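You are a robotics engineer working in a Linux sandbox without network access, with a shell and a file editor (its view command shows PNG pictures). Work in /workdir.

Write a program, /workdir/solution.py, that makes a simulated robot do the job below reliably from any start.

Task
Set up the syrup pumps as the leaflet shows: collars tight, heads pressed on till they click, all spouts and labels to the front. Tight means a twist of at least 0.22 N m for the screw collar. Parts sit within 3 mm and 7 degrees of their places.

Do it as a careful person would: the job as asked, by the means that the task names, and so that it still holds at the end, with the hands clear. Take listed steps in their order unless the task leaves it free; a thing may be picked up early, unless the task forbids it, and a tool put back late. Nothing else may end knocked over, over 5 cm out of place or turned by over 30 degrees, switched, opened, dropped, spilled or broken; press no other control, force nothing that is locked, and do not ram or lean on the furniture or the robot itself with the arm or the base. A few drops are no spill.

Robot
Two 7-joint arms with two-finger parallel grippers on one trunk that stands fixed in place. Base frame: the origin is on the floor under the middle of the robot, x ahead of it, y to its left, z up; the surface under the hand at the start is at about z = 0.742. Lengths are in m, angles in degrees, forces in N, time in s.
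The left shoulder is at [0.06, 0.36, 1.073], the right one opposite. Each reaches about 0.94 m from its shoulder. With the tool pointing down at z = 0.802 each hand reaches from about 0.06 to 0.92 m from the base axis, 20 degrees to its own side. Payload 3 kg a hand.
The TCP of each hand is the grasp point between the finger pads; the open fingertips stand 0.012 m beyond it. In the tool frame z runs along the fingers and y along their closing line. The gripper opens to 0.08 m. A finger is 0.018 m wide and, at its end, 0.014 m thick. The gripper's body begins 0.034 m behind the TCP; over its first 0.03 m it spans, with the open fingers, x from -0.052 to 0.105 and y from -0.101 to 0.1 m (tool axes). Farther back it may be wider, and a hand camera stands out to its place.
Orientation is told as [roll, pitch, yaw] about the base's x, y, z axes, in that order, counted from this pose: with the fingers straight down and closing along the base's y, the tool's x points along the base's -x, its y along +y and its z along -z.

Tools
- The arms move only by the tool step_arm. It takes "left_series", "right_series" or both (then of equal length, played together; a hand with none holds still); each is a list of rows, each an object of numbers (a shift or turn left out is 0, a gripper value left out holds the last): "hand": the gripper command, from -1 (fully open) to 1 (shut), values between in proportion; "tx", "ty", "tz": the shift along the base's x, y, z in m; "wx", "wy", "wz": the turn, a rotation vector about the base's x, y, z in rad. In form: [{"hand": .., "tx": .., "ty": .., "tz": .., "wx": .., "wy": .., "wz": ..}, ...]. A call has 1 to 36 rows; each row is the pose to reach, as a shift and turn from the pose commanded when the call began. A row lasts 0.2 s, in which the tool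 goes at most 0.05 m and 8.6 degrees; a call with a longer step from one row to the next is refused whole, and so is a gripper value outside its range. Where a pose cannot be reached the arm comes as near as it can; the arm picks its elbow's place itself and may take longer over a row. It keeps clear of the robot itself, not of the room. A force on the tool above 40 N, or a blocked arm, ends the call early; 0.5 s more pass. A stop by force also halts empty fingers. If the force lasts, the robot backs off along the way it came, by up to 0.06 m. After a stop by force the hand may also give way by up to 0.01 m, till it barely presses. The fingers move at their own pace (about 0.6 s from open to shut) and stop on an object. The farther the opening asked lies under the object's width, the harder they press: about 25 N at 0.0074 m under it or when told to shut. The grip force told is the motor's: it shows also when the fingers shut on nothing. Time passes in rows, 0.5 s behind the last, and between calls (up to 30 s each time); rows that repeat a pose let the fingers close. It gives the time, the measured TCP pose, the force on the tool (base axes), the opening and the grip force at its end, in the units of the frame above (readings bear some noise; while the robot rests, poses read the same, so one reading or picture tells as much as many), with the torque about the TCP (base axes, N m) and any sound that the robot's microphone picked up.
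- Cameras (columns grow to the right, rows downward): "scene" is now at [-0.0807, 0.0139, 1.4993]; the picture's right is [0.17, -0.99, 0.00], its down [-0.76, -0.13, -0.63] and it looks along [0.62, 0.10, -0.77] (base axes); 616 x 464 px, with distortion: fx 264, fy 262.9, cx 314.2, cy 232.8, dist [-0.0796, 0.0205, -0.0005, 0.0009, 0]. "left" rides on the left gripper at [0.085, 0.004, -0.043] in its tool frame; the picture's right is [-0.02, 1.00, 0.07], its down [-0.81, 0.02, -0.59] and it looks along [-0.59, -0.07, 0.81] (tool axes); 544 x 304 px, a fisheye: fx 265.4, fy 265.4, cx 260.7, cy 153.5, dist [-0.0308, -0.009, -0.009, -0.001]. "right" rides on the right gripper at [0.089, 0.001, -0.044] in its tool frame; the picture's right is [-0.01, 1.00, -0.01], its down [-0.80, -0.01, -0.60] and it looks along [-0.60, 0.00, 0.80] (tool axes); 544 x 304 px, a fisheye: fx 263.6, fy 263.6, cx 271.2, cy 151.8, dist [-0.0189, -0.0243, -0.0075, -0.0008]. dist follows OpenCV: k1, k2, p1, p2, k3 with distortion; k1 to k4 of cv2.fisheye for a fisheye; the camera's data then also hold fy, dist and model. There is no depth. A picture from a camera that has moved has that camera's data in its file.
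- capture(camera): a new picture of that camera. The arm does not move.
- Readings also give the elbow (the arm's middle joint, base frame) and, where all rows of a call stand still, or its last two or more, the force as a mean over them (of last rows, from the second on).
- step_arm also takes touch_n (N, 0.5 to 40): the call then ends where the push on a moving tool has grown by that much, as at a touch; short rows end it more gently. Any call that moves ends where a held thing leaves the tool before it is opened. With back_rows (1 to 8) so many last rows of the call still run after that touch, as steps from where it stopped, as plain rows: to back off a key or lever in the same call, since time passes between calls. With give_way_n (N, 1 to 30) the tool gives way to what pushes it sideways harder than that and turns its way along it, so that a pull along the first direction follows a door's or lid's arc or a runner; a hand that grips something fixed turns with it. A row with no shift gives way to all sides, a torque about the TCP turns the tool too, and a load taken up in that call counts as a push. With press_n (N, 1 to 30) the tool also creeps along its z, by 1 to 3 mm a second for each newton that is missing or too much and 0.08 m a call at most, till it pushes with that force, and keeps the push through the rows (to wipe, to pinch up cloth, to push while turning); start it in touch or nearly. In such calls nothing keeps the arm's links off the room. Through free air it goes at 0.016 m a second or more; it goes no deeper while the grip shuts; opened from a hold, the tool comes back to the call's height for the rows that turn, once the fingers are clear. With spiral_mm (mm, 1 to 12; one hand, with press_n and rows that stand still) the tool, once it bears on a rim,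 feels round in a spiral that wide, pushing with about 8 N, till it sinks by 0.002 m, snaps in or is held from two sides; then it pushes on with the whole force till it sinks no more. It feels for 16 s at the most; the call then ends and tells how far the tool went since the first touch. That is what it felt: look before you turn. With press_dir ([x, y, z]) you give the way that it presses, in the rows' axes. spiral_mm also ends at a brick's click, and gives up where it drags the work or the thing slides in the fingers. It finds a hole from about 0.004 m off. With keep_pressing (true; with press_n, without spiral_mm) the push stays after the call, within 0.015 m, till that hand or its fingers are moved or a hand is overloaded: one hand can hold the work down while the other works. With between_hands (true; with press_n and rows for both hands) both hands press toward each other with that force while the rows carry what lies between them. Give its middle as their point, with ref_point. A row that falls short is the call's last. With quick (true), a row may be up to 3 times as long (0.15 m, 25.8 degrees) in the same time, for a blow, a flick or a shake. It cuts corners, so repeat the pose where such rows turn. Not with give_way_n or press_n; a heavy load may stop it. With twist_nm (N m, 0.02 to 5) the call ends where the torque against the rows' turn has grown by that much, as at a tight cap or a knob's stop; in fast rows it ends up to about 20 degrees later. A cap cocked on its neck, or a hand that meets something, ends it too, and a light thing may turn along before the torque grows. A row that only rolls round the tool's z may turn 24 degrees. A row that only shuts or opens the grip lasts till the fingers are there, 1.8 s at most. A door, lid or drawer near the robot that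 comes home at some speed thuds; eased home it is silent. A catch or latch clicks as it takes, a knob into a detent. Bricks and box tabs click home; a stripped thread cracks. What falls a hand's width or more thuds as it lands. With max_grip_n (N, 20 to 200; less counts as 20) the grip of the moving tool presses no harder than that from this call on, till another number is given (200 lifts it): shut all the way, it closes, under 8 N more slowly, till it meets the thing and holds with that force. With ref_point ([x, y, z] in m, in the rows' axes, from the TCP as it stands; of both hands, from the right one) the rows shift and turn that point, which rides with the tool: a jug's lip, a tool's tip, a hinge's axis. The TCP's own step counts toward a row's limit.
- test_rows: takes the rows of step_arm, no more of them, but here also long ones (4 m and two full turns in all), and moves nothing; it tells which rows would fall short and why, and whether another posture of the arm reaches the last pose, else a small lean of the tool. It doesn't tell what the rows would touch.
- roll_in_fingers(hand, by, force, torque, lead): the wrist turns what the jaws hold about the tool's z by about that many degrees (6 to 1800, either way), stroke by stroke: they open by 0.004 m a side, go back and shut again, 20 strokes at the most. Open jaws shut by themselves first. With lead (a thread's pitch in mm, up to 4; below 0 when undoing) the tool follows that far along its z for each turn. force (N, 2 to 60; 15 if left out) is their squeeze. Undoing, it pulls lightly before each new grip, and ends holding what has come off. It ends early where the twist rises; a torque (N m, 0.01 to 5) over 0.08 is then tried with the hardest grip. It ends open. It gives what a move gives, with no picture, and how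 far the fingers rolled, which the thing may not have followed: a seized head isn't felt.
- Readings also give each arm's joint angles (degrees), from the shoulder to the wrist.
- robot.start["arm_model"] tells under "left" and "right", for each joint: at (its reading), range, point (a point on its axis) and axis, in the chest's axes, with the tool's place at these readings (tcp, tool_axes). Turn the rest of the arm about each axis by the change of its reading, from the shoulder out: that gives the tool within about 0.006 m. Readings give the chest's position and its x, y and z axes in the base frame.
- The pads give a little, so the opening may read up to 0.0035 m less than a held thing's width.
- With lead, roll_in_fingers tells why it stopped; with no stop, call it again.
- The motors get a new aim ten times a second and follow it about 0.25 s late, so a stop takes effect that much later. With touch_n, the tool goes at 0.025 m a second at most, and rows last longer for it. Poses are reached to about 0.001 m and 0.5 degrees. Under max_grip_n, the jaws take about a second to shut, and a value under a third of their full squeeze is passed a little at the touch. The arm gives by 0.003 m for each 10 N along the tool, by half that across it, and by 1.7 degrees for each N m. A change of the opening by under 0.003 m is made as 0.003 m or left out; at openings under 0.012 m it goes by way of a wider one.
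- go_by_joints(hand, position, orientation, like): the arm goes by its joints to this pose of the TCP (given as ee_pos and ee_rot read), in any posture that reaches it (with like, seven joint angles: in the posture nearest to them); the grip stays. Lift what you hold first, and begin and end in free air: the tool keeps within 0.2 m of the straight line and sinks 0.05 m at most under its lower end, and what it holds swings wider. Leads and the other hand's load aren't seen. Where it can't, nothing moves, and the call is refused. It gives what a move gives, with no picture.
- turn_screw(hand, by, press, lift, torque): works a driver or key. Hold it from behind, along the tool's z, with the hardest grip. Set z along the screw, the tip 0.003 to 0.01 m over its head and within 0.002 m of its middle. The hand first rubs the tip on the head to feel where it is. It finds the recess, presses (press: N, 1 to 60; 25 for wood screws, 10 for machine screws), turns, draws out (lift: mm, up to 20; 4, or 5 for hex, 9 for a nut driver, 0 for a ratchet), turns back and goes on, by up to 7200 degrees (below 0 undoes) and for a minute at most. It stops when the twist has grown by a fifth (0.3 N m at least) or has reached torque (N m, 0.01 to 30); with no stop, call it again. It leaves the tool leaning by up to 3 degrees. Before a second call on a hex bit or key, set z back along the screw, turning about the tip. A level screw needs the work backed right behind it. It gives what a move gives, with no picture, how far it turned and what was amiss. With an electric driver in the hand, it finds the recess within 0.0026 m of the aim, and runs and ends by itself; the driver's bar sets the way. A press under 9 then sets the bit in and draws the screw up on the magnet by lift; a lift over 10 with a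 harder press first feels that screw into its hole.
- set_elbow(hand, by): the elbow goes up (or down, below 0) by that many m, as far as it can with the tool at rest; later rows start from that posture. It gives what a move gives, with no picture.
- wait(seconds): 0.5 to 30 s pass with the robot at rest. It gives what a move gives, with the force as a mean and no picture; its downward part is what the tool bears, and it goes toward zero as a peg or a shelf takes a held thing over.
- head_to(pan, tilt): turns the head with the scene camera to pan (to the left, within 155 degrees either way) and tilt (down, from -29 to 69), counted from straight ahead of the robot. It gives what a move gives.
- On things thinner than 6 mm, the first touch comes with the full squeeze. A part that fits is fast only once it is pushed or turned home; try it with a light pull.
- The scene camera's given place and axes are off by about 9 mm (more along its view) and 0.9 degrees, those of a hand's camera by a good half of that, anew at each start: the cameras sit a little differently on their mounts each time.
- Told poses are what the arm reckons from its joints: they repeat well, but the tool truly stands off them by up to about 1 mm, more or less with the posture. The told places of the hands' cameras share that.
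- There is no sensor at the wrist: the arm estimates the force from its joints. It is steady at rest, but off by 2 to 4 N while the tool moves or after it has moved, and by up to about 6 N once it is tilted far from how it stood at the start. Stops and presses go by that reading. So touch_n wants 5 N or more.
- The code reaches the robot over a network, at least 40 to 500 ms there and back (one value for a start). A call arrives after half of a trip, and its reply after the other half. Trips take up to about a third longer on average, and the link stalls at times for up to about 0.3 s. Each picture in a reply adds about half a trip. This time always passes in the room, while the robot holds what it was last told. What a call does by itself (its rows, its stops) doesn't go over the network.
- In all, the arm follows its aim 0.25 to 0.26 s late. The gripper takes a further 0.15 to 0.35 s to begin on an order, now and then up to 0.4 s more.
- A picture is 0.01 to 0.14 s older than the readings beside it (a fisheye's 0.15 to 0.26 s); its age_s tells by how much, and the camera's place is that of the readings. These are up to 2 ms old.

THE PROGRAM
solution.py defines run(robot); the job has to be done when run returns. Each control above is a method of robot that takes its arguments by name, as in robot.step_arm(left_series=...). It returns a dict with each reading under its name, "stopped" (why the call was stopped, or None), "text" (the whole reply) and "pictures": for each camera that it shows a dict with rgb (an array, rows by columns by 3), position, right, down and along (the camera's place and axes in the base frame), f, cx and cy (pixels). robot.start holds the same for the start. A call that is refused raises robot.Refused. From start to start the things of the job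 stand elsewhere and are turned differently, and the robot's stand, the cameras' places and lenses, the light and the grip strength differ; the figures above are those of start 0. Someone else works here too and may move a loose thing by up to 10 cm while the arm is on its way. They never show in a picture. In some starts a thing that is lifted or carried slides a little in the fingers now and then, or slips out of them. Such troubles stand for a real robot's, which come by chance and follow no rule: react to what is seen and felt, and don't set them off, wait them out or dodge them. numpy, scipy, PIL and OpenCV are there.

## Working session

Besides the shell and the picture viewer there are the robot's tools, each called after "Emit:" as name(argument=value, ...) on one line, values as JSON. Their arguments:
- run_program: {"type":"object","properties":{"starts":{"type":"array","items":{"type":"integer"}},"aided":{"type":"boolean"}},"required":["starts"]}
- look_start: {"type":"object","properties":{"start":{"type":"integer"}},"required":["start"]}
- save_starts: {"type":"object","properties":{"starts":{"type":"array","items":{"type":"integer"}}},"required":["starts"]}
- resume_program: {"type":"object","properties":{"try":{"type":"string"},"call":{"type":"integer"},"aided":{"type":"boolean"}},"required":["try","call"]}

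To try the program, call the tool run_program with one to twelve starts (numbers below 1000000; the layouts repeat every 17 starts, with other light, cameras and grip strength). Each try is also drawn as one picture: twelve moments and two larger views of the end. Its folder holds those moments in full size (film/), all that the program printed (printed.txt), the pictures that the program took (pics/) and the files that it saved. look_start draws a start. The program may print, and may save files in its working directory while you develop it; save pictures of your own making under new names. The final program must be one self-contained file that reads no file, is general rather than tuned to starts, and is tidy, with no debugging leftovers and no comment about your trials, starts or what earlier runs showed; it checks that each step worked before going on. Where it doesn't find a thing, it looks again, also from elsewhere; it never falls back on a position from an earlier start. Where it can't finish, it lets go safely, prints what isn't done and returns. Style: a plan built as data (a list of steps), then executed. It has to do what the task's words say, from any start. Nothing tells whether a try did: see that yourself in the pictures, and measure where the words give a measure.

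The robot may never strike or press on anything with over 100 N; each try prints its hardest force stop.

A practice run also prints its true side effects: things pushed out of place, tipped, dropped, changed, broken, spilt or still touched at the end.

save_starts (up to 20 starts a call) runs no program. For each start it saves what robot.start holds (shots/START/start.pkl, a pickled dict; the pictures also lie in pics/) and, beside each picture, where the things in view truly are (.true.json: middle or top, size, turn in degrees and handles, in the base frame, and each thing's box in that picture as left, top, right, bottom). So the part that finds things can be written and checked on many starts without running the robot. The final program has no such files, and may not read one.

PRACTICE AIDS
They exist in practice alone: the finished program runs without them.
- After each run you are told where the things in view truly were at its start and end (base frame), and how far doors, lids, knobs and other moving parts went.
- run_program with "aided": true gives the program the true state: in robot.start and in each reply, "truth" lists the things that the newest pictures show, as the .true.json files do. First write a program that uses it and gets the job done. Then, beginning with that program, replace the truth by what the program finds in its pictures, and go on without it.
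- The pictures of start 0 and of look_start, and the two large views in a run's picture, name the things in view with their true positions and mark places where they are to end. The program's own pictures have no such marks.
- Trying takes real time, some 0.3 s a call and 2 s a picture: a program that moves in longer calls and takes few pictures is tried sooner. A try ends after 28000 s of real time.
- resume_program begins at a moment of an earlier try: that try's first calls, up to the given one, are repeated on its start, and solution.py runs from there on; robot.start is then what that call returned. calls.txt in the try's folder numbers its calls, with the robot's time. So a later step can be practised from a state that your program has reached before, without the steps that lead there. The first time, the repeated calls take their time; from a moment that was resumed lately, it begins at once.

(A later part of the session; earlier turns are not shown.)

Emit:
run_program(starts=[151,152,153,154,155,156,157,158,159,160,161], aided=true)

```text
start 151: the program ran to its end; ended at 2118 s after 969 calls; force stops 0; side effects: none; picture: runs/050_start151/film.png
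truly, at the start (base frame, m): drip trough middle [0.448, 0.167, 0.739], turned -81.0 degrees; maple plate middle [0.626, -0.191, 0.752], turned 116.0 degrees; maple bottle middle [0.479, 0.556, 0.784], turned -168.0 degrees; pump stem middle [0.732, -0.066, 0.806], turned 148.0 degrees; berry plate middle [0.595, -0.127, 0.752], turned 116.0 degrees; berry bottle middle [0.441, 0.322, 0.784], turned 15.0 degrees; pump stem middle [0.729, -0.119, 0.806], turned 36.0 degrees; honey plate middle [0.657, -0.254, 0.752], turned 116.0 degrees; honey bottle middle [0.522, 0.328, 0.784], turned -103.0 degrees; pump stem middle [0.726, -0.171, 0.806], turned 79.0 degrees; screw collar middle [0.461, -0.003, 0.74], turned 139.0 degrees; pump head middle [0.684, 0.54, 0.743], turned 114.0 degrees; screw collar middle [0.483, -0.078, 0.74], turned -157.0 degrees; pump head middle [0.58, 0.409, 0.754], turned -30.0 degrees; screw collar middle [0.475, -0.247, 0.74], turned -111.0 degrees; pump head middle [0.608, 0.304, 0.743], turned -136.0 degrees
truly, at the end (base frame, m): drip trough middle [0.575, 0.129, 0.745], turned -86.0 degrees; maple plate middle [0.607, 0.207, 0.753], turned -86.0 degrees; maple bottle middle [0.653, 0.209, 0.79], turned -86.0 degrees; pump stem middle [0.665, 0.059, 0.816], turned 132.0 degrees; berry plate middle [0.613, 0.131, 0.753], turned -86.0 degrees; berry bottle middle [0.659, 0.135, 0.79], turned -86.0 degrees; pump stem middle [0.659, 0.135, 0.816], turned 64.0 degrees; honey plate middle [0.618, 0.056, 0.753], turned -86.0 degrees; honey bottle middle [0.665, 0.059, 0.79], turned -86.0 degrees; pump stem middle [0.653, 0.209, 0.816], turned 92.0 degrees; screw collar middle [0.653, 0.209, 0.842], turned 106.0 degrees; pump head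 middle [0.636, 0.057, 0.887], turned -86.0 degrees; screw collar middle [0.665, 0.059, 0.842], turned -169.0 degrees; pump head middle [0.625, 0.207, 0.887], turned -85.0 degrees; screw collar middle [0.659, 0.135, 0.842], turned -92.0 degrees; pump head middle [0.631, 0.133, 0.887], turned -85.0 degrees
All steps are done.

start 152: the program ran to its end; ended at 2446 s after 1057 calls; force stops 0; side effects: none; picture: runs/050_start152/film.png
truly, at the start (base frame, m): drip trough middle [0.388, 0.145, 0.757], turned -96.0 degrees; maple plate middle [0.572, -0.138, 0.77], turned 59.0 degrees; maple bottle middle [0.444, 0.364, 0.802], turned -36.0 degrees; pump stem middle [0.691, -0.116, 0.824], turned 22.0 degrees; berry plate middle [0.535, -0.199, 0.77], turned 59.0 degrees; berry bottle middle [0.464, 0.569, 0.802], turned -129.0 degrees; pump stem middle [0.68, -0.168, 0.824], turned 68.0 degrees; honey plate middle [0.499, -0.26, 0.77], turned 59.0 degrees; honey bottle middle [0.576, 0.295, 0.802], turned -16.0 degrees; pump stem middle [0.669, -0.219, 0.824], turned 65.0 degrees; screw collar middle [0.381, -0.021, 0.758], turned -85.0 degrees; pump head middle [0.658, 0.514, 0.76], turned 54.0 degrees; screw collar middle [0.475, -0.061, 0.758], turned -115.0 degrees; pump head middle [0.593, 0.464, 0.773], turned 172.0 degrees; screw collar middle [0.474, -0.352, 0.758], turned -26.0 degrees; pump head middle [0.656, 0.367, 0.76], turned 121.0 degrees
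truly, at the end (base frame, m): drip trough middle [0.507, 0.116, 0.762], turned -91.0 degrees; maple plate middle [0.545, 0.191, 0.771], turned -91.0 degrees; maple bottle middle [0.592, 0.189, 0.808], turned -91.0 degrees; pump stem middle [0.59, 0.039, 0.833], turned 28.0 degrees; berry plate middle [0.544, 0.115, 0.771], turned -91.0 degrees; berry bottle middle [0.591, 0.113, 0.808], turned -91.0 degrees; pump stem middle [0.59, 0.113, 0.833], turned 73.0 degrees; honey plate middle [0.542, 0.038, 0.771], turned -91.0 degrees; honey bottle middle [0.589, 0.038, 0.808], turned -91.0 degrees; pump stem middle [0.592, 0.189, 0.833], turned 71.0 degrees; screw collar middle [0.592, 0.189, 0.859], turned -103.0 degrees; pump head middle [0.561, 0.039, 0.905], turned -91.0 degrees; screw collar middle [0.589, 0.038, 0.859], turned -33.0 degrees; pump head middle [0.563, 0.189, 0.905], turned -90.0 degrees; screw collar middle [0.591, 0.113, 0.859], turned 22.0 degrees; pump head middle [0.561, 0.113, 0.905], turned -91.0 degrees
All steps are done.

start 153: the program ran to its end; ended at 2365 s after 958 calls; force stops 0; side effects: none; picture: runs/050_start153/film.png
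truly, at the start (base frame, m): drip trough middle [0.466, 0.083, 0.751], turned -119.0 degrees; maple plate middle [0.507, -0.333, 0.766], turned 76.0 degrees; maple bottle middle [0.527, 0.37, 0.801], turned -88.0 degrees; pump stem middle [0.644, -0.171, 0.826], turned 5.0 degrees; berry plate middle [0.526, -0.257, 0.766], turned -104.0 degrees; berry bottle middle [0.514, 0.239, 0.801], turned -85.0 degrees; pump stem middle [0.627, -0.227, 0.826], turned -154.0 degrees; honey plate middle [0.546, -0.181, 0.766], turned -104.0 degrees; honey bottle middle [0.623, 0.523, 0.801], turned -78.0 degrees; pump stem middle [0.61, -0.283, 0.826], turned 8.0 degrees; screw collar middle [0.458, -0.074, 0.752], turned -87.0 degrees; pump head middle [0.688, 0.386, 0.767], turned -88.0 degrees; screw collar middle [0.399, -0.149, 0.752], turned -126.0 degrees; pump head middle [0.673, 0.308, 0.767], turned -94.0 degrees; screw collar middle [0.433, -0.249, 0.752], turned 97.0 degrees; pump head middle [0.718, 0.191, 0.755], turned 97.0 degrees
truly, at the end (base frame, m): drip trough middle [0.557, 0.042, 0.758], turned -99.0 degrees; maple plate middle [0.612, 0.117, 0.767], turned -99.0 degrees; maple bottle middle [0.663, 0.109, 0.808], turned -99.0 degrees; pump stem middle [0.636, -0.056, 0.836], turned 11.0 degrees; berry plate middle [0.599, 0.035, 0.767], turned -99.0 degrees; berry bottle middle [0.65, 0.026, 0.808], turned -99.0 degrees; pump stem middle [0.65, 0.026, 0.836], turned -147.0 degrees; honey plate middle [0.585, -0.048, 0.767], turned -99.0 degrees; honey bottle middle [0.636, -0.056, 0.808], turned -100.0 degrees; pump stem middle [0.663, 0.108, 0.836], turned -12.0 degrees; screw collar middle [0.636, -0.056, 0.865], turned -180.0 degrees; pump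 head middle [0.618, 0.031, 0.916], turned -98.0 degrees; screw collar middle [0.663, 0.109, 0.865], turned 174.0 degrees; pump head middle [0.631, 0.113, 0.916], turned -99.0 degrees; screw collar middle [0.65, 0.026, 0.865], turned 12.0 degrees; pump head middle [0.604, -0.052, 0.916], turned -98.0 degrees
All steps are done.

start 154: the program ran to its end; ended at 2526 s after 1049 calls; force stops 0; side effects: none; picture: runs/050_start154/film.png
truly, at the start (base frame, m): drip trough middle [0.554, 0.156, 0.754], turned 100.0 degrees; maple plate middle [0.64, -0.046, 0.768], turned 83.0 degrees; maple bottle middle [0.569, 0.35, 0.802], turned -22.0 degrees; pump stem middle [0.89, -0.058, 0.826], turned -59.0 degrees; berry plate middle [0.631, -0.114, 0.768], turned 83.0 degrees; berry bottle middle [0.656, 0.63, 0.802], turned 116.0 degrees; pump stem middle [0.865, -0.108, 0.826], turned -149.0 degrees; honey plate middle [0.622, -0.187, 0.768], turned 81.0 degrees; honey bottle middle [0.533, 0.597, 0.802], turned 30.0 degrees; pump stem middle [0.84, -0.159, 0.826], turned 2.0 degrees; screw collar middle [0.565, -0.014, 0.755], turned -90.0 degrees; pump head middle [0.7, 0.538, 0.77], turned -112.0 degrees; screw collar middle [0.55, -0.085, 0.755], turned -101.0 degrees; pump head middle [0.665, 0.476, 0.77], turned -114.0 degrees; screw collar middle [0.563, -0.146, 0.755], turned -79.0 degrees; pump head middle [0.799, 0.324, 0.757], turned 31.0 degrees
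truly, at the end (base frame, m): drip trough middle [0.648, 0.182, 0.76], turned 93.0 degrees; maple plate middle [0.684, 0.264, 0.769], turned -87.0 degrees; maple bottle middle [0.734, 0.266, 0.808], turned -88.0 degrees; pump stem middle [0.742, 0.104, 0.836], turned -5.0 degrees; berry plate middle [0.688, 0.183, 0.769], turned -87.0 degrees; berry bottle middle [0.738, 0.184, 0.808], turned -87.0 degrees; pump stem middle [0.738, 0.184, 0.836], turned -120.0 degrees; honey plate middle [0.692, 0.101, 0.769], turned -87.0 degrees; honey bottle middle [0.742, 0.104, 0.808], turned -87.0 degrees; pump stem middle [0.734, 0.266, 0.836], turned -14.0 degrees; screw collar middle [0.742, 0.104, 0.864], turned -43.0 degrees; pump head middle [0.707, 0.183, 0.913], turned -87.0 degrees; screw collar middle [0.734, 0.266, 0.864], turned -36.0 degrees; pump head middle [0.704, 0.264, 0.913], turned -87.0 degrees; screw collar middle [0.738, 0.184, 0.864], turned -40.0 degrees; pump head middle [0.711, 0.102, 0.913], turned -87.0 degrees
All steps are done.

start 155: the program ran to its end; ended at 2521 s after 932 calls; force stops 0; side effects: none; picture: runs/050_start155/film.png
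truly, at the start (base frame, m): drip trough middle [0.429, 0.032, 0.756], turned 100.0 degrees; maple plate middle [0.555, -0.253, 0.771], turned 101.0 degrees; maple bottle middle [0.338, 0.355, 0.808], turned -158.0 degrees; pump stem middle [0.778, -0.068, 0.833], turned -157.0 degrees; berry plate middle [0.568, -0.322, 0.771], turned -79.0 degrees; berry bottle middle [0.415, 0.232, 0.808], turned 152.0 degrees; pump stem middle [0.76, -0.126, 0.833], turned 141.0 degrees; honey plate middle [0.54, -0.174, 0.771], turned -79.0 degrees; honey bottle middle [0.347, 0.174, 0.808], turned -64.0 degrees; pump stem middle [0.742, -0.183, 0.833], turned -118.0 degrees; screw collar middle [0.453, -0.117, 0.757], turned -179.0 degrees; pump head middle [0.568, 0.465, 0.76], turned -127.0 degrees; screw collar middle [0.408, -0.2, 0.757], turned -125.0 degrees; pump head middle [0.628, 0.368, 0.771], turned 63.0 degrees; screw collar middle [0.429, -0.391, 0.757], turned 106.0 degrees; pump head middle [0.54, 0.309, 0.771], turned -119.0 degrees
truly, at the end (base frame, m): drip trough middle [0.494, 0.055, 0.763], turned 98.0 degrees; maple plate middle [0.526, 0.145, 0.772], turned -82.0 degrees; maple bottle middle [0.578, 0.152, 0.815], turned -82.0 degrees; pump stem middle [0.601, -0.018, 0.844], turned -163.0 degrees; berry plate middle [0.537, 0.06, 0.772], turned -82.0 degrees; berry bottle middle [0.59, 0.067, 0.815], turned -82.0 degrees; pump stem middle [0.59, 0.067, 0.844], turned 165.0 degrees; honey plate middle [0.549, -0.026, 0.772], turned -82.0 degrees; honey bottle middle [0.601, -0.018, 0.815], turned -82.0 degrees; pump stem middle [0.58, 0.152, 0.844], turned -97.0 degrees; screw collar middle [0.601, -0.018, 0.874], turned 175.0 degrees; pump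 head middle [0.557, 0.063, 0.926], turned -82.0 degrees; screw collar middle [0.578, 0.152, 0.874], turned -127.0 degrees; pump head middle [0.568, -0.023, 0.926], turned -82.0 degrees; screw collar middle [0.59, 0.067, 0.874], turned 85.0 degrees; pump head middle [0.547, 0.147, 0.926], turned -82.0 degrees
All steps are done.

start 156: the program ran to its end; ended at 2145 s after 967 calls; force stops 0; side effects: none; picture: runs/050_start156/film.png
truly, at the start (base frame, m): drip trough middle [0.429, 0.115, 0.757], turned 95.0 degrees; maple plate middle [0.544, -0.377, 0.771], turned 72.0 degrees; maple bottle middle [0.551, 0.458, 0.806], turned 97.0 degrees; pump stem middle [0.71, -0.208, 0.83], turned 163.0 degrees; berry plate middle [0.592, -0.23, 0.771], turned 72.0 degrees; berry bottle middle [0.59, 0.227, 0.806], turned 6.0 degrees; pump stem middle [0.715, -0.265, 0.83], turned -77.0 degrees; honey plate middle [0.568, -0.304, 0.771], turned 72.0 degrees; honey bottle middle [0.474, 0.365, 0.806], turned 168.0 degrees; pump stem middle [0.72, -0.323, 0.83], turned 45.0 degrees; screw collar middle [0.455, -0.092, 0.758], turned -71.0 degrees; pump head middle [0.664, 0.335, 0.773], turned -102.0 degrees; screw collar middle [0.452, -0.219, 0.758], turned -62.0 degrees; pump head middle [0.676, 0.28, 0.773], turned -111.0 degrees; screw collar middle [0.45, -0.402, 0.758], turned 106.0 degrees; pump head middle [0.725, 0.155, 0.76], turned 24.0 degrees
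truly, at the end (base frame, m): drip trough middle [0.555, 0.001, 0.763], turned 91.0 degrees; maple plate middle [0.595, 0.085, 0.772], turned -89.0 degrees; maple bottle middle [0.646, 0.085, 0.812], turned -89.0 degrees; pump stem middle [0.646, 0.085, 0.841], turned -170.0 degrees; berry plate middle [0.597, 0.001, 0.772], turned -88.0 degrees; berry bottle middle [0.648, 0.002, 0.812], turned -89.0 degrees; pump stem middle [0.648, 0.002, 0.841], turned -59.0 degrees; honey plate middle [0.599, -0.08, 0.772], turned -88.0 degrees; honey bottle middle [0.65, -0.08, 0.812], turned -89.0 degrees; pump stem middle [0.65, -0.081, 0.84], turned 72.0 degrees; screw collar middle [0.65, -0.08, 0.869], turned -85.0 degrees; pump head middle [0.615, 0.085, 0.919], turned -90.0 degrees; screw collar middle [0.648, 0.002, 0.869], turned -88.0 degrees; pump head middle [0.617, 0.001, 0.919], turned -88.0 degrees; screw collar middle [0.646, 0.085, 0.869], turned 114.0 degrees; pump head middle [0.619, -0.082, 0.919], turned -87.0 degrees
All steps are done.

start 157: the program ran to its end; ended at 2121 s after 905 calls; force stops 0; side effects: none; picture: runs/050_start157/film.png
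truly, at the start (base frame, m): drip trough middle [0.529, 0.153, 0.741], turned -110.0 degrees; maple plate middle [0.477, -0.338, 0.756], turned -112.0 degrees; maple bottle middle [0.434, 0.267, 0.792], turned 75.0 degrees; pump stem middle [0.674, -0.385, 0.817], turned 173.0 degrees; berry plate middle [0.417, -0.486, 0.756], turned -112.0 degrees; berry bottle middle [0.628, 0.36, 0.792], turned -16.0 degrees; pump stem middle [0.632, -0.426, 0.817], turned -154.0 degrees; honey plate middle [0.447, -0.412, 0.756], turned 68.0 degrees; honey bottle middle [0.678, -0.051, 0.792], turned -140.0 degrees; pump stem middle [0.59, -0.468, 0.817], turned 157.0 degrees; screw collar middle [0.374, -0.226, 0.742], turned 51.0 degrees; pump head middle [0.743, 0.248, 0.748], turned 127.0 degrees; screw collar middle [0.324, -0.319, 0.742], turned -76.0 degrees; pump head middle [0.666, 0.189, 0.757], turned -104.0 degrees; screw collar middle [0.294, -0.428, 0.742], turned 179.0 degrees; pump head middle [0.631, 0.126, 0.757], turned -109.0 degrees
truly, at the end (base frame, m): drip trough middle [0.475, -0.102, 0.748], turned -100.0 degrees; maple plate middle [0.531, -0.024, 0.757], turned -99.0 degrees; maple bottle middle [0.583, -0.034, 0.799], turned -100.0 degrees; pump stem middle [0.555, -0.202, 0.828], turned 178.0 degrees; berry plate middle [0.517, -0.108, 0.757], turned -100.0 degrees; berry bottle middle [0.569, -0.117, 0.799], turned -100.0 degrees; pump stem middle [0.569, -0.117, 0.828], turned -154.0 degrees; honey plate middle [0.503, -0.193, 0.757], turned -100.0 degrees; honey bottle middle [0.555, -0.202, 0.799], turned -100.0 degrees; pump stem middle [0.582, -0.034, 0.828], turned 177.0 degrees; screw collar middle [0.555, -0.202, 0.857], turned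 -39.0 degrees; pump head middle [0.523, -0.197, 0.909], turned -99.0 degrees; screw collar middle [0.569, -0.117, 0.857], turned -109.0 degrees; pump head middle [0.537, -0.112, 0.909], turned -99.0 degrees; screw collar middle [0.583, -0.034, 0.857], turned -166.0 degrees; pump head middle [0.55, -0.029, 0.909], turned -99.0 degrees
All steps are done.

start 158: the program ran to its end; ended at 2017 s after 953 calls; force stops 1, the hardest at 46 N; side effects: ts collar2 was turned back after it was tightened; picture: runs/050_start158/film.png
truly, at the start (base frame, m): drip trough middle [0.446, 0.147, 0.754], turned 97.0 degrees; maple plate middle [0.541, -0.205, 0.767], turned 56.0 degrees; maple bottle middle [0.445, 0.33, 0.8], turned -117.0 degrees; pump stem middle [0.716, -0.121, 0.823], turned 133.0 degrees; berry plate middle [0.459, -0.325, 0.767], turned 56.0 degrees; berry bottle middle [0.732, 0.183, 0.8], turned 90.0 degrees; pump stem middle [0.695, -0.171, 0.823], turned -164.0 degrees; honey plate middle [0.5, -0.265, 0.767], turned 56.0 degrees; honey bottle middle [0.608, 0.557, 0.8], turned -105.0 degrees; pump stem middle [0.675, -0.221, 0.823], turned -169.0 degrees; screw collar middle [0.44, -0.074, 0.755], turned 7.0 degrees; pump head middle [0.559, 0.35, 0.77], turned -89.0 degrees; screw collar middle [0.391, -0.252, 0.755], turned 73.0 degrees; pump head middle [0.586, 0.303, 0.77], turned -84.0 degrees; screw collar middle [0.357, -0.324, 0.755], turned 114.0 degrees; pump head middle [0.62, 0.22, 0.758], turned 122.0 degrees
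truly, at the end (base frame, m): drip trough middle [0.531, 0.061, 0.76], turned 82.0 degrees; maple plate middle [0.581, 0.132, 0.768], turned -98.0 degrees; maple bottle middle [0.627, 0.125, 0.806], turned -98.0 degrees; pump stem middle [0.607, -0.028, 0.832], turned 141.0 degrees; berry plate middle [0.569, 0.054, 0.768], turned -98.0 degrees; berry bottle middle [0.617, 0.048, 0.806], turned -98.0 degrees; pump stem middle [0.617, 0.047, 0.832], turned -131.0 degrees; honey plate middle [0.559, -0.022, 0.768], turned -99.0 degrees; honey bottle middle [0.606, -0.028, 0.806], turned -98.0 degrees; pump stem middle [0.628, 0.125, 0.832], turned -162.0 degrees; screw collar middle [0.606, -0.028, 0.859], turned -90.0 degrees; pump head middle [0.599, 0.13, 0.906], turned -98.0 degrees; screw collar middle [0.617, 0.048, 0.859], turned -26.0 degrees; pump head middle [0.588, 0.052, 0.906], turned -98.0 degrees; screw collar middle [0.627, 0.125, 0.859], turned 105.0 degrees; pump head middle [0.578, -0.023, 0.906], turned -98.0 degrees
All steps are done.

start 159: the program ran to its end; ended at 2178 s after 958 calls; force stops 0; side effects: none; picture: runs/050_start159/film.png
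truly, at the start (base frame, m): drip trough middle [0.403, 0.048, 0.749], turned -95.0 degrees; maple plate middle [0.44, -0.394, 0.762], turned 91.0 degrees; maple bottle middle [0.513, 0.22, 0.795], turned 96.0 degrees; pump stem middle [0.59, -0.214, 0.818], turned 34.0 degrees; berry plate middle [0.439, -0.25, 0.762], turned 89.0 degrees; berry bottle middle [0.591, 0.344, 0.795], turned 67.0 degrees; pump stem middle [0.582, -0.267, 0.818], turned -126.0 degrees; honey plate middle [0.439, -0.322, 0.762], turned 91.0 degrees; honey bottle middle [0.409, 0.217, 0.795], turned 25.0 degrees; pump stem middle [0.575, -0.321, 0.818], turned -161.0 degrees; screw collar middle [0.365, -0.103, 0.75], turned -126.0 degrees; pump head middle [0.704, 0.407, 0.752], turned -176.0 degrees; screw collar middle [0.365, -0.219, 0.75], turned 29.0 degrees; pump head middle [0.717, 0.299, 0.763], turned 82.0 degrees; screw collar middle [0.351, -0.349, 0.75], turned -124.0 degrees; pump head middle [0.632, 0.169, 0.752], turned -115.0 degrees
truly, at the end (base frame, m): drip trough middle [0.499, 0.023, 0.755], turned -100.0 degrees; maple plate middle [0.549, 0.093, 0.763], turned -100.0 degrees; maple bottle middle [0.597, 0.085, 0.801], turned -100.0 degrees; pump stem middle [0.57, -0.067, 0.827], turned 29.0 degrees; berry plate middle [0.537, 0.017, 0.763], turned -100.0 degrees; berry bottle middle [0.584, 0.009, 0.801], turned -100.0 degrees; pump stem middle [0.583, 0.009, 0.827], turned -102.0 degrees; honey plate middle [0.524, -0.058, 0.763], turned -100.0 degrees; honey bottle middle [0.571, -0.067, 0.801], turned -100.0 degrees; pump stem middle [0.597, 0.085, 0.827], turned -137.0 degrees; screw collar middle [0.584, 0.009, 0.854], turned -21.0 degrees; pump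 head middle [0.555, 0.014, 0.9], turned -100.0 degrees; screw collar middle [0.571, -0.067, 0.854], turned 104.0 degrees; pump head middle [0.542, -0.062, 0.9], turned -100.0 degrees; screw collar middle [0.597, 0.085, 0.854], turned -41.0 degrees; pump head middle [0.568, 0.09, 0.9], turned -100.0 degrees
All steps are done.

start 160: the program ran to its end; ended at 2667 s after 1117 calls; force stops 0; side effects: none; picture: runs/050_start160/film.png
truly, at the start (base frame, m): drip trough middle [0.508, -0.015, 0.744], turned -107.0 degrees; maple plate middle [0.583, -0.485, 0.757], turned 107.0 degrees; maple bottle middle [0.773, 0.386, 0.79], turned -158.0 degrees; pump stem middle [0.817, -0.285, 0.812], turned 146.0 degrees; berry plate middle [0.541, -0.348, 0.757], turned 107.0 degrees; berry bottle middle [0.644, 0.105, 0.79], turned 54.0 degrees; pump stem middle [0.783, -0.327, 0.812], turned -55.0 degrees; honey plate middle [0.562, -0.417, 0.757], turned 107.0 degrees; honey bottle middle [0.623, 0.2, 0.79], turned -43.0 degrees; pump stem middle [0.749, -0.368, 0.812], turned 136.0 degrees; screw collar middle [0.492, -0.186, 0.745], turned -87.0 degrees; pump head middle [0.848, 0.208, 0.747], turned 63.0 degrees; screw collar middle [0.453, -0.303, 0.745], turned -144.0 degrees; pump head middle [0.792, 0.125, 0.759], turned -115.0 degrees; screw collar middle [0.395, -0.421, 0.745], turned 50.0 degrees; pump head middle [0.736, 0.076, 0.76], turned -82.0 degrees
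truly, at the end (base frame, m): drip trough middle [0.617, -0.09, 0.749], turned -102.0 degrees; maple plate middle [0.67, -0.023, 0.758], turned -103.0 degrees; maple bottle middle [0.716, -0.034, 0.795], turned -103.0 degrees; pump stem middle [0.683, -0.183, 0.821], turned 167.0 degrees; berry plate middle [0.654, -0.098, 0.758], turned -102.0 degrees; berry bottle middle [0.7, -0.109, 0.795], turned -103.0 degrees; pump stem middle [0.7, -0.109, 0.821], turned -30.0 degrees; honey plate middle [0.637, -0.173, 0.758], turned -102.0 degrees; honey bottle middle [0.683, -0.183, 0.795], turned -103.0 degrees; pump stem middle [0.716, -0.034, 0.821], turned 156.0 degrees; screw collar middle [0.683, -0.183, 0.848], turned 8.0 degrees; pump head middle [0.655, -0.177, 0.894], turned -102.0 degrees; screw collar middle [0.7, -0.109, 0.848], turned -46.0 degrees; pump head middle [0.671, -0.103, 0.894], turned -103.0 degrees; screw collar middle [0.716, -0.034, 0.848], turned -88.0 degrees; pump head middle [0.688, -0.028, 0.894], turned -103.0 degrees
All steps are done.

start 161: the program ran to its end; ended at 2641 s after 1008 calls; force stops 1, the hardest at 40 N; side effects: none; picture: runs/050_start161/film.png
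truly, at the start (base frame, m): drip trough middle [0.465, 0.091, 0.757], turned 80.0 degrees; maple plate middle [0.57, -0.237, 0.771], turned 98.0 degrees; maple bottle middle [0.515, 0.264, 0.805], turned 30.0 degrees; pump stem middle [0.74, -0.258, 0.827], turned -114.0 degrees; berry plate middle [0.581, -0.31, 0.771], turned -81.0 degrees; berry bottle middle [0.551, 0.461, 0.805], turned 97.0 degrees; pump stem middle [0.71, -0.305, 0.827], turned 148.0 degrees; honey plate middle [0.591, -0.384, 0.771], turned 98.0 degrees; honey bottle middle [0.595, 0.346, 0.805], turned -103.0 degrees; pump stem middle [0.681, -0.352, 0.827], turned -141.0 degrees; screw collar middle [0.48, -0.125, 0.758], turned -49.0 degrees; pump head middle [0.749, 0.425, 0.761], turned 99.0 degrees; screw collar middle [0.492, -0.247, 0.758], turned -47.0 degrees; pump head middle [0.671, 0.316, 0.761], turned -162.0 degrees; screw collar middle [0.478, -0.349, 0.758], turned -39.0 degrees; pump head middle [0.69, 0.157, 0.761], turned 37.0 degrees
truly, at the end (base frame, m): drip trough middle [0.572, 0.013, 0.763], turned 86.0 degrees; maple plate middle [0.616, 0.088, 0.772], turned -94.0 degrees; maple bottle middle [0.665, 0.085, 0.81], turned -94.0 degrees; pump stem middle [0.654, -0.072, 0.837], turned -86.0 degrees; berry plate middle [0.611, 0.011, 0.772], turned -93.0 degrees; berry bottle middle [0.659, 0.006, 0.81], turned -94.0 degrees; pump stem middle [0.66, 0.006, 0.837], turned 172.0 degrees; honey plate middle [0.605, -0.068, 0.772], turned -94.0 degrees; honey bottle middle [0.654, -0.072, 0.81], turned -95.0 degrees; pump stem middle [0.665, 0.086, 0.837], turned -134.0 degrees; screw collar middle [0.659, 0.006, 0.865], turned 50.0 degrees; pump head middle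 [0.625, -0.071, 0.912], turned -93.0 degrees; screw collar middle [0.654, -0.072, 0.865], turned 49.0 degrees; pump head middle [0.636, 0.088, 0.912], turned -94.0 degrees; screw collar middle [0.665, 0.085, 0.865], turned 11.0 degrees; pump head middle [0.63, 0.008, 0.912], turned -94.0 degrees
All steps are done.
```

```bash
cd /workdir; dev/T 050 | cut -c1-170; cat tmp/cb.py; python3 tmp/cb.py 050; grep -n "STEP seat head (bay 1)" runs/050_start158/log.txt
```

```text
== 050_start151 [969] END cpu 180
== 050_start152 [1057] END cpu 214
[370] confirm False 0.0 moved 0.0 0.0 err 31.0 -49.1 -0.7 yaw 0 tilt 0/0
[370] ## seat collar (bay 1): collar is no longer where it was
[393] remeasure False 0.01 0.01 0.04 moved 0.0 0.0 err 31.0 -49.1 -0.7 yaw 0 tilt 0/0
[411] search_for moved 58.4 15.1 err 0.2 0.5 -0.7 yaw 0 tilt 0/0
== 050_start153 [958] END cpu 203
[125] ## seat berry plate (bay 2): plate has slipped out of fingers
[149] search_for moved 79.9 0.2 err -0.5 -0.3 -0.3 yaw 0 tilt 0/0
[166] ## seat berry plate (bay 2): plate has slipped out of fingers
[190] search_for moved 51.3 0.1 err 0.2 -0.1 -0.3 yaw 0 tilt 0/0
[228] confirm False 0.3 0.33 0.7 max 0.7 moved 0.0 0.0 err 2.1 0.6 -3.4 yaw 5 tilt 9/0
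== 050_start154 [1046] END cpu 208
[277] ## seat stem (bay 1): right arm did not arrive: stopped in row 2 (right hand): force on tool changed by as much as
[408] confirm False 0.01 moved 0.0 0.0 err 33.6 -50.6 -0.8 yaw 0 tilt 0/0
[408] ## seat collar (bay 1): collar is no longer where it was
[430] remeasure False 0.01 0.01 0.06 moved 0.0 0.0 err 33.6 -50.6 -0.8 yaw 0 tilt 0/0
[446] search_for moved 59.8 7.6 err 0.8 -0.6 -0.8 yaw 0 tilt 0/0
== 050_start155 [932] END cpu 192
[166] ## seat maple bottle (bay 1): bottle has slipped out of fingers
[191] search_for moved 29.1 119.8 err -1.0 -0.1 -0.3 yaw 90 tilt 90/90
== 050_start156 [967] END cpu 170
== 050_start157 [905] END cpu 197
[246] ## seat stem (bay 1): stem has slipped out of fingers
[287] search_for moved 69.5 141.0 err 0.1 0.4 -0.5 yaw 0 tilt 0/0
== 050_start158 [953] END cpu 170
== 050_start159 [958] END cpu 171
== 050_start160 [1117] END cpu 278
[712] confirm False 0.04 moved 0.0 0.0 err -49.3 -72.8 2.7 yaw 12 tilt 0/5
[712] ## seat head (bay 3): head is no longer where it was
[734] remeasure False 0.05 0.07 0.03 max 0.11 moved 0.0 0.0 err -49.3 -72.8 2.7 yaw 12 tilt 0/5
[750] search_for moved 94.3 13.4 err 0.2 -0.4 1.0 yaw 0 tilt 5/5
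[765] ## seat head (bay 3): head has slipped out of fingers
[800] search_for moved 130.3 160.1 err 0.2 -1.0 1.3 yaw -0 tilt 5/5
[816] ## seat head (bay 3): head has slipped out of fingers
[857] search_for moved 215.6 179.8 err 67.6 -1.2 -146.3 yaw 83 tilt 180/1
[871] remeasure False 0.18 0.18 0.21 moved 0.0 0.0 err 67.6 -1.2 -146.3 yaw 83 tilt 180/1
[913] search_for moved 232.8 108.4 err 0.6 -1.2 0.0 yaw 0 tilt 75/75
== 050_start161 [1008] END cpu 214
[54] confirm False 0.07 moved 0.0 0.0 err -32.5 56.2 0.2 yaw -1 tilt 0/0
[54] ## seat trough (bay 2): trough is no longer where it was
[66] remeasure False 0.07 0.07 0.06 moved 0.0 0.0 err -32.5 56.2 0.2 yaw -1 tilt 0/0
[85] search_for moved 64.6 0.6 err -0.7 -0.0 0.2 yaw -0 tilt 0/0
import pickle,sys,re,glob,numpy as np
for run in sorted(sum([glob.glob(f'runs/{a}*') for a in sys.argv[1:]],[])):
    try: d=pickle.load(open(run+'/log.pkl','rb'))
    except Exception: continue
    txt=open(run+'/log.txt').read()
    winds=[int(m) for m in re.findall(r'\[(\d+)\]\s+wind_up',txt)]
    out=[]
    for w in winds:
        n,k,r=d['log'][w-4]
        side=[('left' if 'left_series' in kk else 'right') for nn,kk,rr in d["log"][w-30:w] if nn=='step_arm'][0]
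        p=np.array(r[side+'_ee_pos'][:2]); last=None; ev=[]; tot=0
        for i,(n,k,r) in enumerate(d['log']):
            if i<w-1: continue
            T=[t for t in r.get('truth') or [] if np.linalg.norm(np.array(t['centre'][:2])-p)<0.012]
            c=[t for t in T if 'collar' in t['name']]; b=[t for t in T if 'bottle' in t['name']]
            s='left' if 'left_series' in k else 'right'
            near=n=='step_arm' and np.linalg.norm(np.array(r[s+'_ee_pos'][:2])-p)<0.03
            if c and b:
                y=c[0]['yaw']-b[0]['yaw']
                if last is not None:
                    dy=(y-last+180)%360-180; tot+=dy
                    if abs(dy)>1.5 or (near and 'spiral_mm' in k): ev.append(f"{i+1}:{'spiral' if 'spiral_mm' in k else 'press' if 'press_n' in k else n}{dy:+.0f}")
                last=y
            elif near and 'spiral_mm' in k: ev.append(f'{i+1}:spiral?')
        out.append(f'{tot:+.0f}'+str(ev or ''))
    print(run[5:],*out)
050_start151 +0 +0 +0
050_start152 +0 +0 +0
050_start153 -1 +0 +0
050_start154 +0 +0 -1
050_start155 +0 +0 +0
050_start156 +0 +0 +0
050_start157 +0 +1 +1
050_start158 +0 +21['773:step_arm+21'] +0
050_start159 +0 +1 +1
050_start160 +0 +1 +1
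050_start161 +0 +0 +0
```

```bash
cd /workdir && dev/L 050_start158 725 800 200; dev/C 050_start158 764 778 120; grep -n wind_up runs/050_start158/log.txt; dev/L 050_start154 262 290 250
```

```text
[729] remeasure True 0.45 0.46 moved 1.0 1.0 err 0.1 0.1 0.0 yaw -0 tilt 0/0
[729] remeasure True 0.51 0.51 moved 1.2 1.6 err 0.3 0.0 -0.9 yaw -0 tilt 0/0
[729] remeasure True 0.43 0.44 moved 0.9 1.5 err -0.1 -0.1 -0.8 yaw -0 tilt 0/0
[729] STEP seat head (bay 1) t 1612 cpu 144
[734] confirm True 0.74 0.74 0.74 max 0.81 moved 0.4 0.3 err 1.1 0.7 -1.4 yaw -0 tilt 0/0
[734] legs [('left', 30, 0, 'lean', 0, [0.628, 0.125, 0.894])] True from [0.56 0.351 0.769]
[741] confirm True 0.63 0.63 0.25 max 0.76 moved 0.7 0.5 err 1.4 -0.2 -1.4 yaw 0 tilt 0/0
[746] measure_load 0.62 0.67 0.53 max 0.67 moved 0.8 0.5 err 1.2 -0.5 -0.4 yaw 1 tilt 0/0
[749] step_arm left [0.6282 0.1265 0.9228] F [0.3, 0.1, 0.0] stopped in row 10 touch
[749] lowered [0.2 1.2 6. ]
[750] step_arm left [0.63 0.1242 0.9136] F [-4.5, -0.2, 29.9] heard: snap
[754] STEP seat head (bay 2) t 1657 cpu 147
[761] confirm True 0.83 0.83 0.83 max 0.87 moved 0.1 0.2 err -0.0 -0.1 0.7 yaw -0 tilt 1/0
[761] legs [('left', 30, 0, 'lean', 0, [0.616, 0.048, 0.894])] True from [0.586 0.303 0.771]
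[765] confirm True 0.74 0.75 0.35 max 0.76 moved 0.4 0.3 err -0.4 -0.0 0.7 yaw 0 tilt 1/0
[770] measure_load 0.65 0.66 0.54 max 0.66 moved 0.7 0.5 err -0.3 -0.6 0.0 yaw 1 tilt 0/1
[773] step_arm left [0.6168 0.0473 0.9245] F [1.6, -1.0, 1.1] stopped in row 11 touch
[773] lowered [ 0.7 -1. 6.9]
[774] step_arm left [0.6204 0.0464 0.9186] F [1.5, -0.9, 0.4] heard: snap | stopped in row 9 (left hand): force on tool passed its limit at 46 N (readings are f
[776] STEP seat head (bay 3) t 1704 cpu 149
[784] confirm True 0.63 0.64 0.64 max 0.65 moved 0.1 0.2 err -0.2 0.2 -0.5 yaw -0 tilt 0/1
[784] legs [('left', 30, 1, 'lean', 15, [0.606, -0.028, 0.894])] True from [0.62 0.22 0.757]
[788] confirm True 0.49 0.5 0.31 max 0.51 moved 0.1 0.4 err 0.0 -0.1 -0.5 yaw -1 tilt 0/1
[793] measure_load 0.36 0.49 0.24 max 0.49 moved 0.2 0.5 err 0.3 -0.8 -0.2 yaw 1 tilt 0/1
[796] step_arm left [ 0.606 -0.0281 0.9244] F [2.1, -1.0, 1.7] stopped in row 9 touch
[796] lowered [-0.1 -0.2 7.6]
[797] step_arm left [ 0.6077 -0.0286 0.917 ] F [-2.8, 5.4, 29.6] heard: snap
764 step l 1682.8 [0.614 0.306 0.807] [ 0 -1  6] w 0.0487 [0.3, -0.3, 1.8] 9 (10, [-0.0, 0.0, -0.097]) 
765 capt l None [0.614 0.306 0.807] [ 0 -1  6] w 0.0487 [0.3, -0.3, 1.8]   taken
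766 step l 1684.8 [0.614 0.306 0.782] [ 0 -1  6] w 0.0487 [2.2, -0.3, 1.5] 9 (4, [0.0, 0.0, -0.025]) 
767 step l 1686.7 [0.614 0.306 0.782] [ 0 -1  6] w 0.0295 [2.3, -0.2, 1.2]  (2, [0.0, 0.0, 0.0]) 
768 step l 1690.5 [0.614 0.305 0.962] [ 0 -1  6] w 0.0295 [0.6, -1.3, -1.3]  (16, [-0.0, -0.0, 0.179]) 
769 go_b l 1692.7 [0.616 0.05  0.962] [ 0  0 -8] w 0.0295 [1.7, -1.9, 0.8]   
770 capt l None [0.616 0.05  0.962] [ 0  0 -8] w 0.0295 [1.7, -1.9, 0.8]   taken
771 step l 1695.4 [0.616 0.047 0.946] [ 0  0 -8] w 0.0295 [0.6, -0.7, 2.5] 9 (3, [0.0, -0.001, -0.016]) 
772 step l 1696.4 [0.616 0.047 0.946] [ 0  0 -8] w 0.0295 [0.7, -0.7, 2.7] 9 (2, [0.0, 0.0, -0.0]) 
773 step l 1699.1 [0.617 0.047 0.924] [ 0  0 -8] w 0.0295 [1.6, -1.0, 1.1] 5.5 (11, [-0.0, 0.0, -0.03]) stopped in row 11 (left hand): the force on the tool changed by as much as was asked; the commanded pose now lies on the
774 step l 1701.3 [0.62  0.046 0.919] [ 0 -1 -8] w 0.0295 [1.5, -0.9, 0.4]  (10, [0.0, 0.0, 0.0]) heard: snap|stopped in row 9 (left hand): the force on the tool passed its limit at 46 N (the readings are from after th
775 step l 1702.7 [0.62  0.046 0.918] [ 0 -1 -8] w 0.0484 [1.1, -0.2, 2.0]  (2, [0.0, 0.0, 0.0]) 
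776 step l 1704.0 [0.62  0.047 0.944] [ 0 -1 -8] w 0.0484 [-0.8, 0.9, -0.7]  (4, [-0.0, 0.0, 0.025]) 
777 step l 1705.2 [0.62  0.047 0.95 ] [ 0 -1 -8] w 0.0484 [1.4, -0.4, 0.8]  (2, [-0.0, 0.0, 0.007]) 
778 go_b l 1707.6 [0.573 0.229 0.951] [  0   0 -60] w 0.0484 [0.5, -0.2, 0.8]   
136:[454]    wind_up 0.36: 0.02 0.21 0.17 0.08 0.01 0.25 0.29 0.35 0.36 0.27 0.30 0.23 0.32 0.37 0.35 0.30 -0.08
156:[585]    wind_up 0.35: 0.07 0.37 0.35 0.42 0.35 0.34 0.49 0.30 0.32 0.17 0.44 0.44 0.48 0.36 0.33 0.31 0.01
178:[719]    wind_up 0.28: 0.04 0.15 0.29 0.25 0.31 0.26 0.17 0.18 0.25 0.31 0.29 0.22 0.25 0.04 0.15 0.26 -0.07
[264] measure_load 0.21 0.21 0.37 max 0.54 moved 38.4 16.3 err 14.1 8.6 2.5 yaw 0 tilt 16/0
[268] step_arm right [0.7295 0.2645 0.9287] F [2.0, -0.5, -1.7] stopped in row 28 touch
[269] step_arm right [0.7241 0.2604 0.9024] F [-0.7, -0.6, 0.9] right tool went since first touch: [-0.0058, -0.0044, -0.0212] | stopped in row 3 (right hand): it san
[271] measure_load 0.2 0.2 0.1 max 0.64 moved 69.2 29.9 err -8.1 -5.6 2.5 yaw -0 tilt 32/22
[273] step_arm right [0.7327 0.2672 0.9233] F [-0.3, -0.3, -0.7] stopped in row 5 touch
[274] step_arm right [0.723 0.2634 0.8945] F [1.3, -1.1, 1.4] right tool went since first touch: [-0.0093, -0.0028, -0.0285] | stopped in row 3 (right hand): it san
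[276] measure_load 0.07 0.22 0.39 max 0.41 moved 15.3 7.8 err 16.6 10.7 -8.1 yaw -0 tilt 9/30
[277] step_arm right [0.7279 0.2651 0.9019] F [-1.6, 0.1, -1.2] stopped in row 2 touch
[277] ## seat stem (bay 1): right arm did not arrive: stopped in row 2 (right hand): force on tool changed by as much as was asked; commanded pose now lies on row's line, as far along as tool got
[280] REFUSED right [ 0.57 -0.14 1.02] go_by_joints was refused: it found no way there; nothing moved
[280] REFUSED right [ 0.57 -0.13 1.02] go_by_joints was refused: it found no way there; nothing moved
[280] REFUSED right [ 0.57 -0.12 1.02] go_by_joints was refused: it found no way there; nothing moved
[283] measure_load 0.6 0.57 0.54 max 0.6 moved 0.5 0.0 err 2.2 -1.7 -25.5 yaw -0 tilt 83/109
[288] recovered
```

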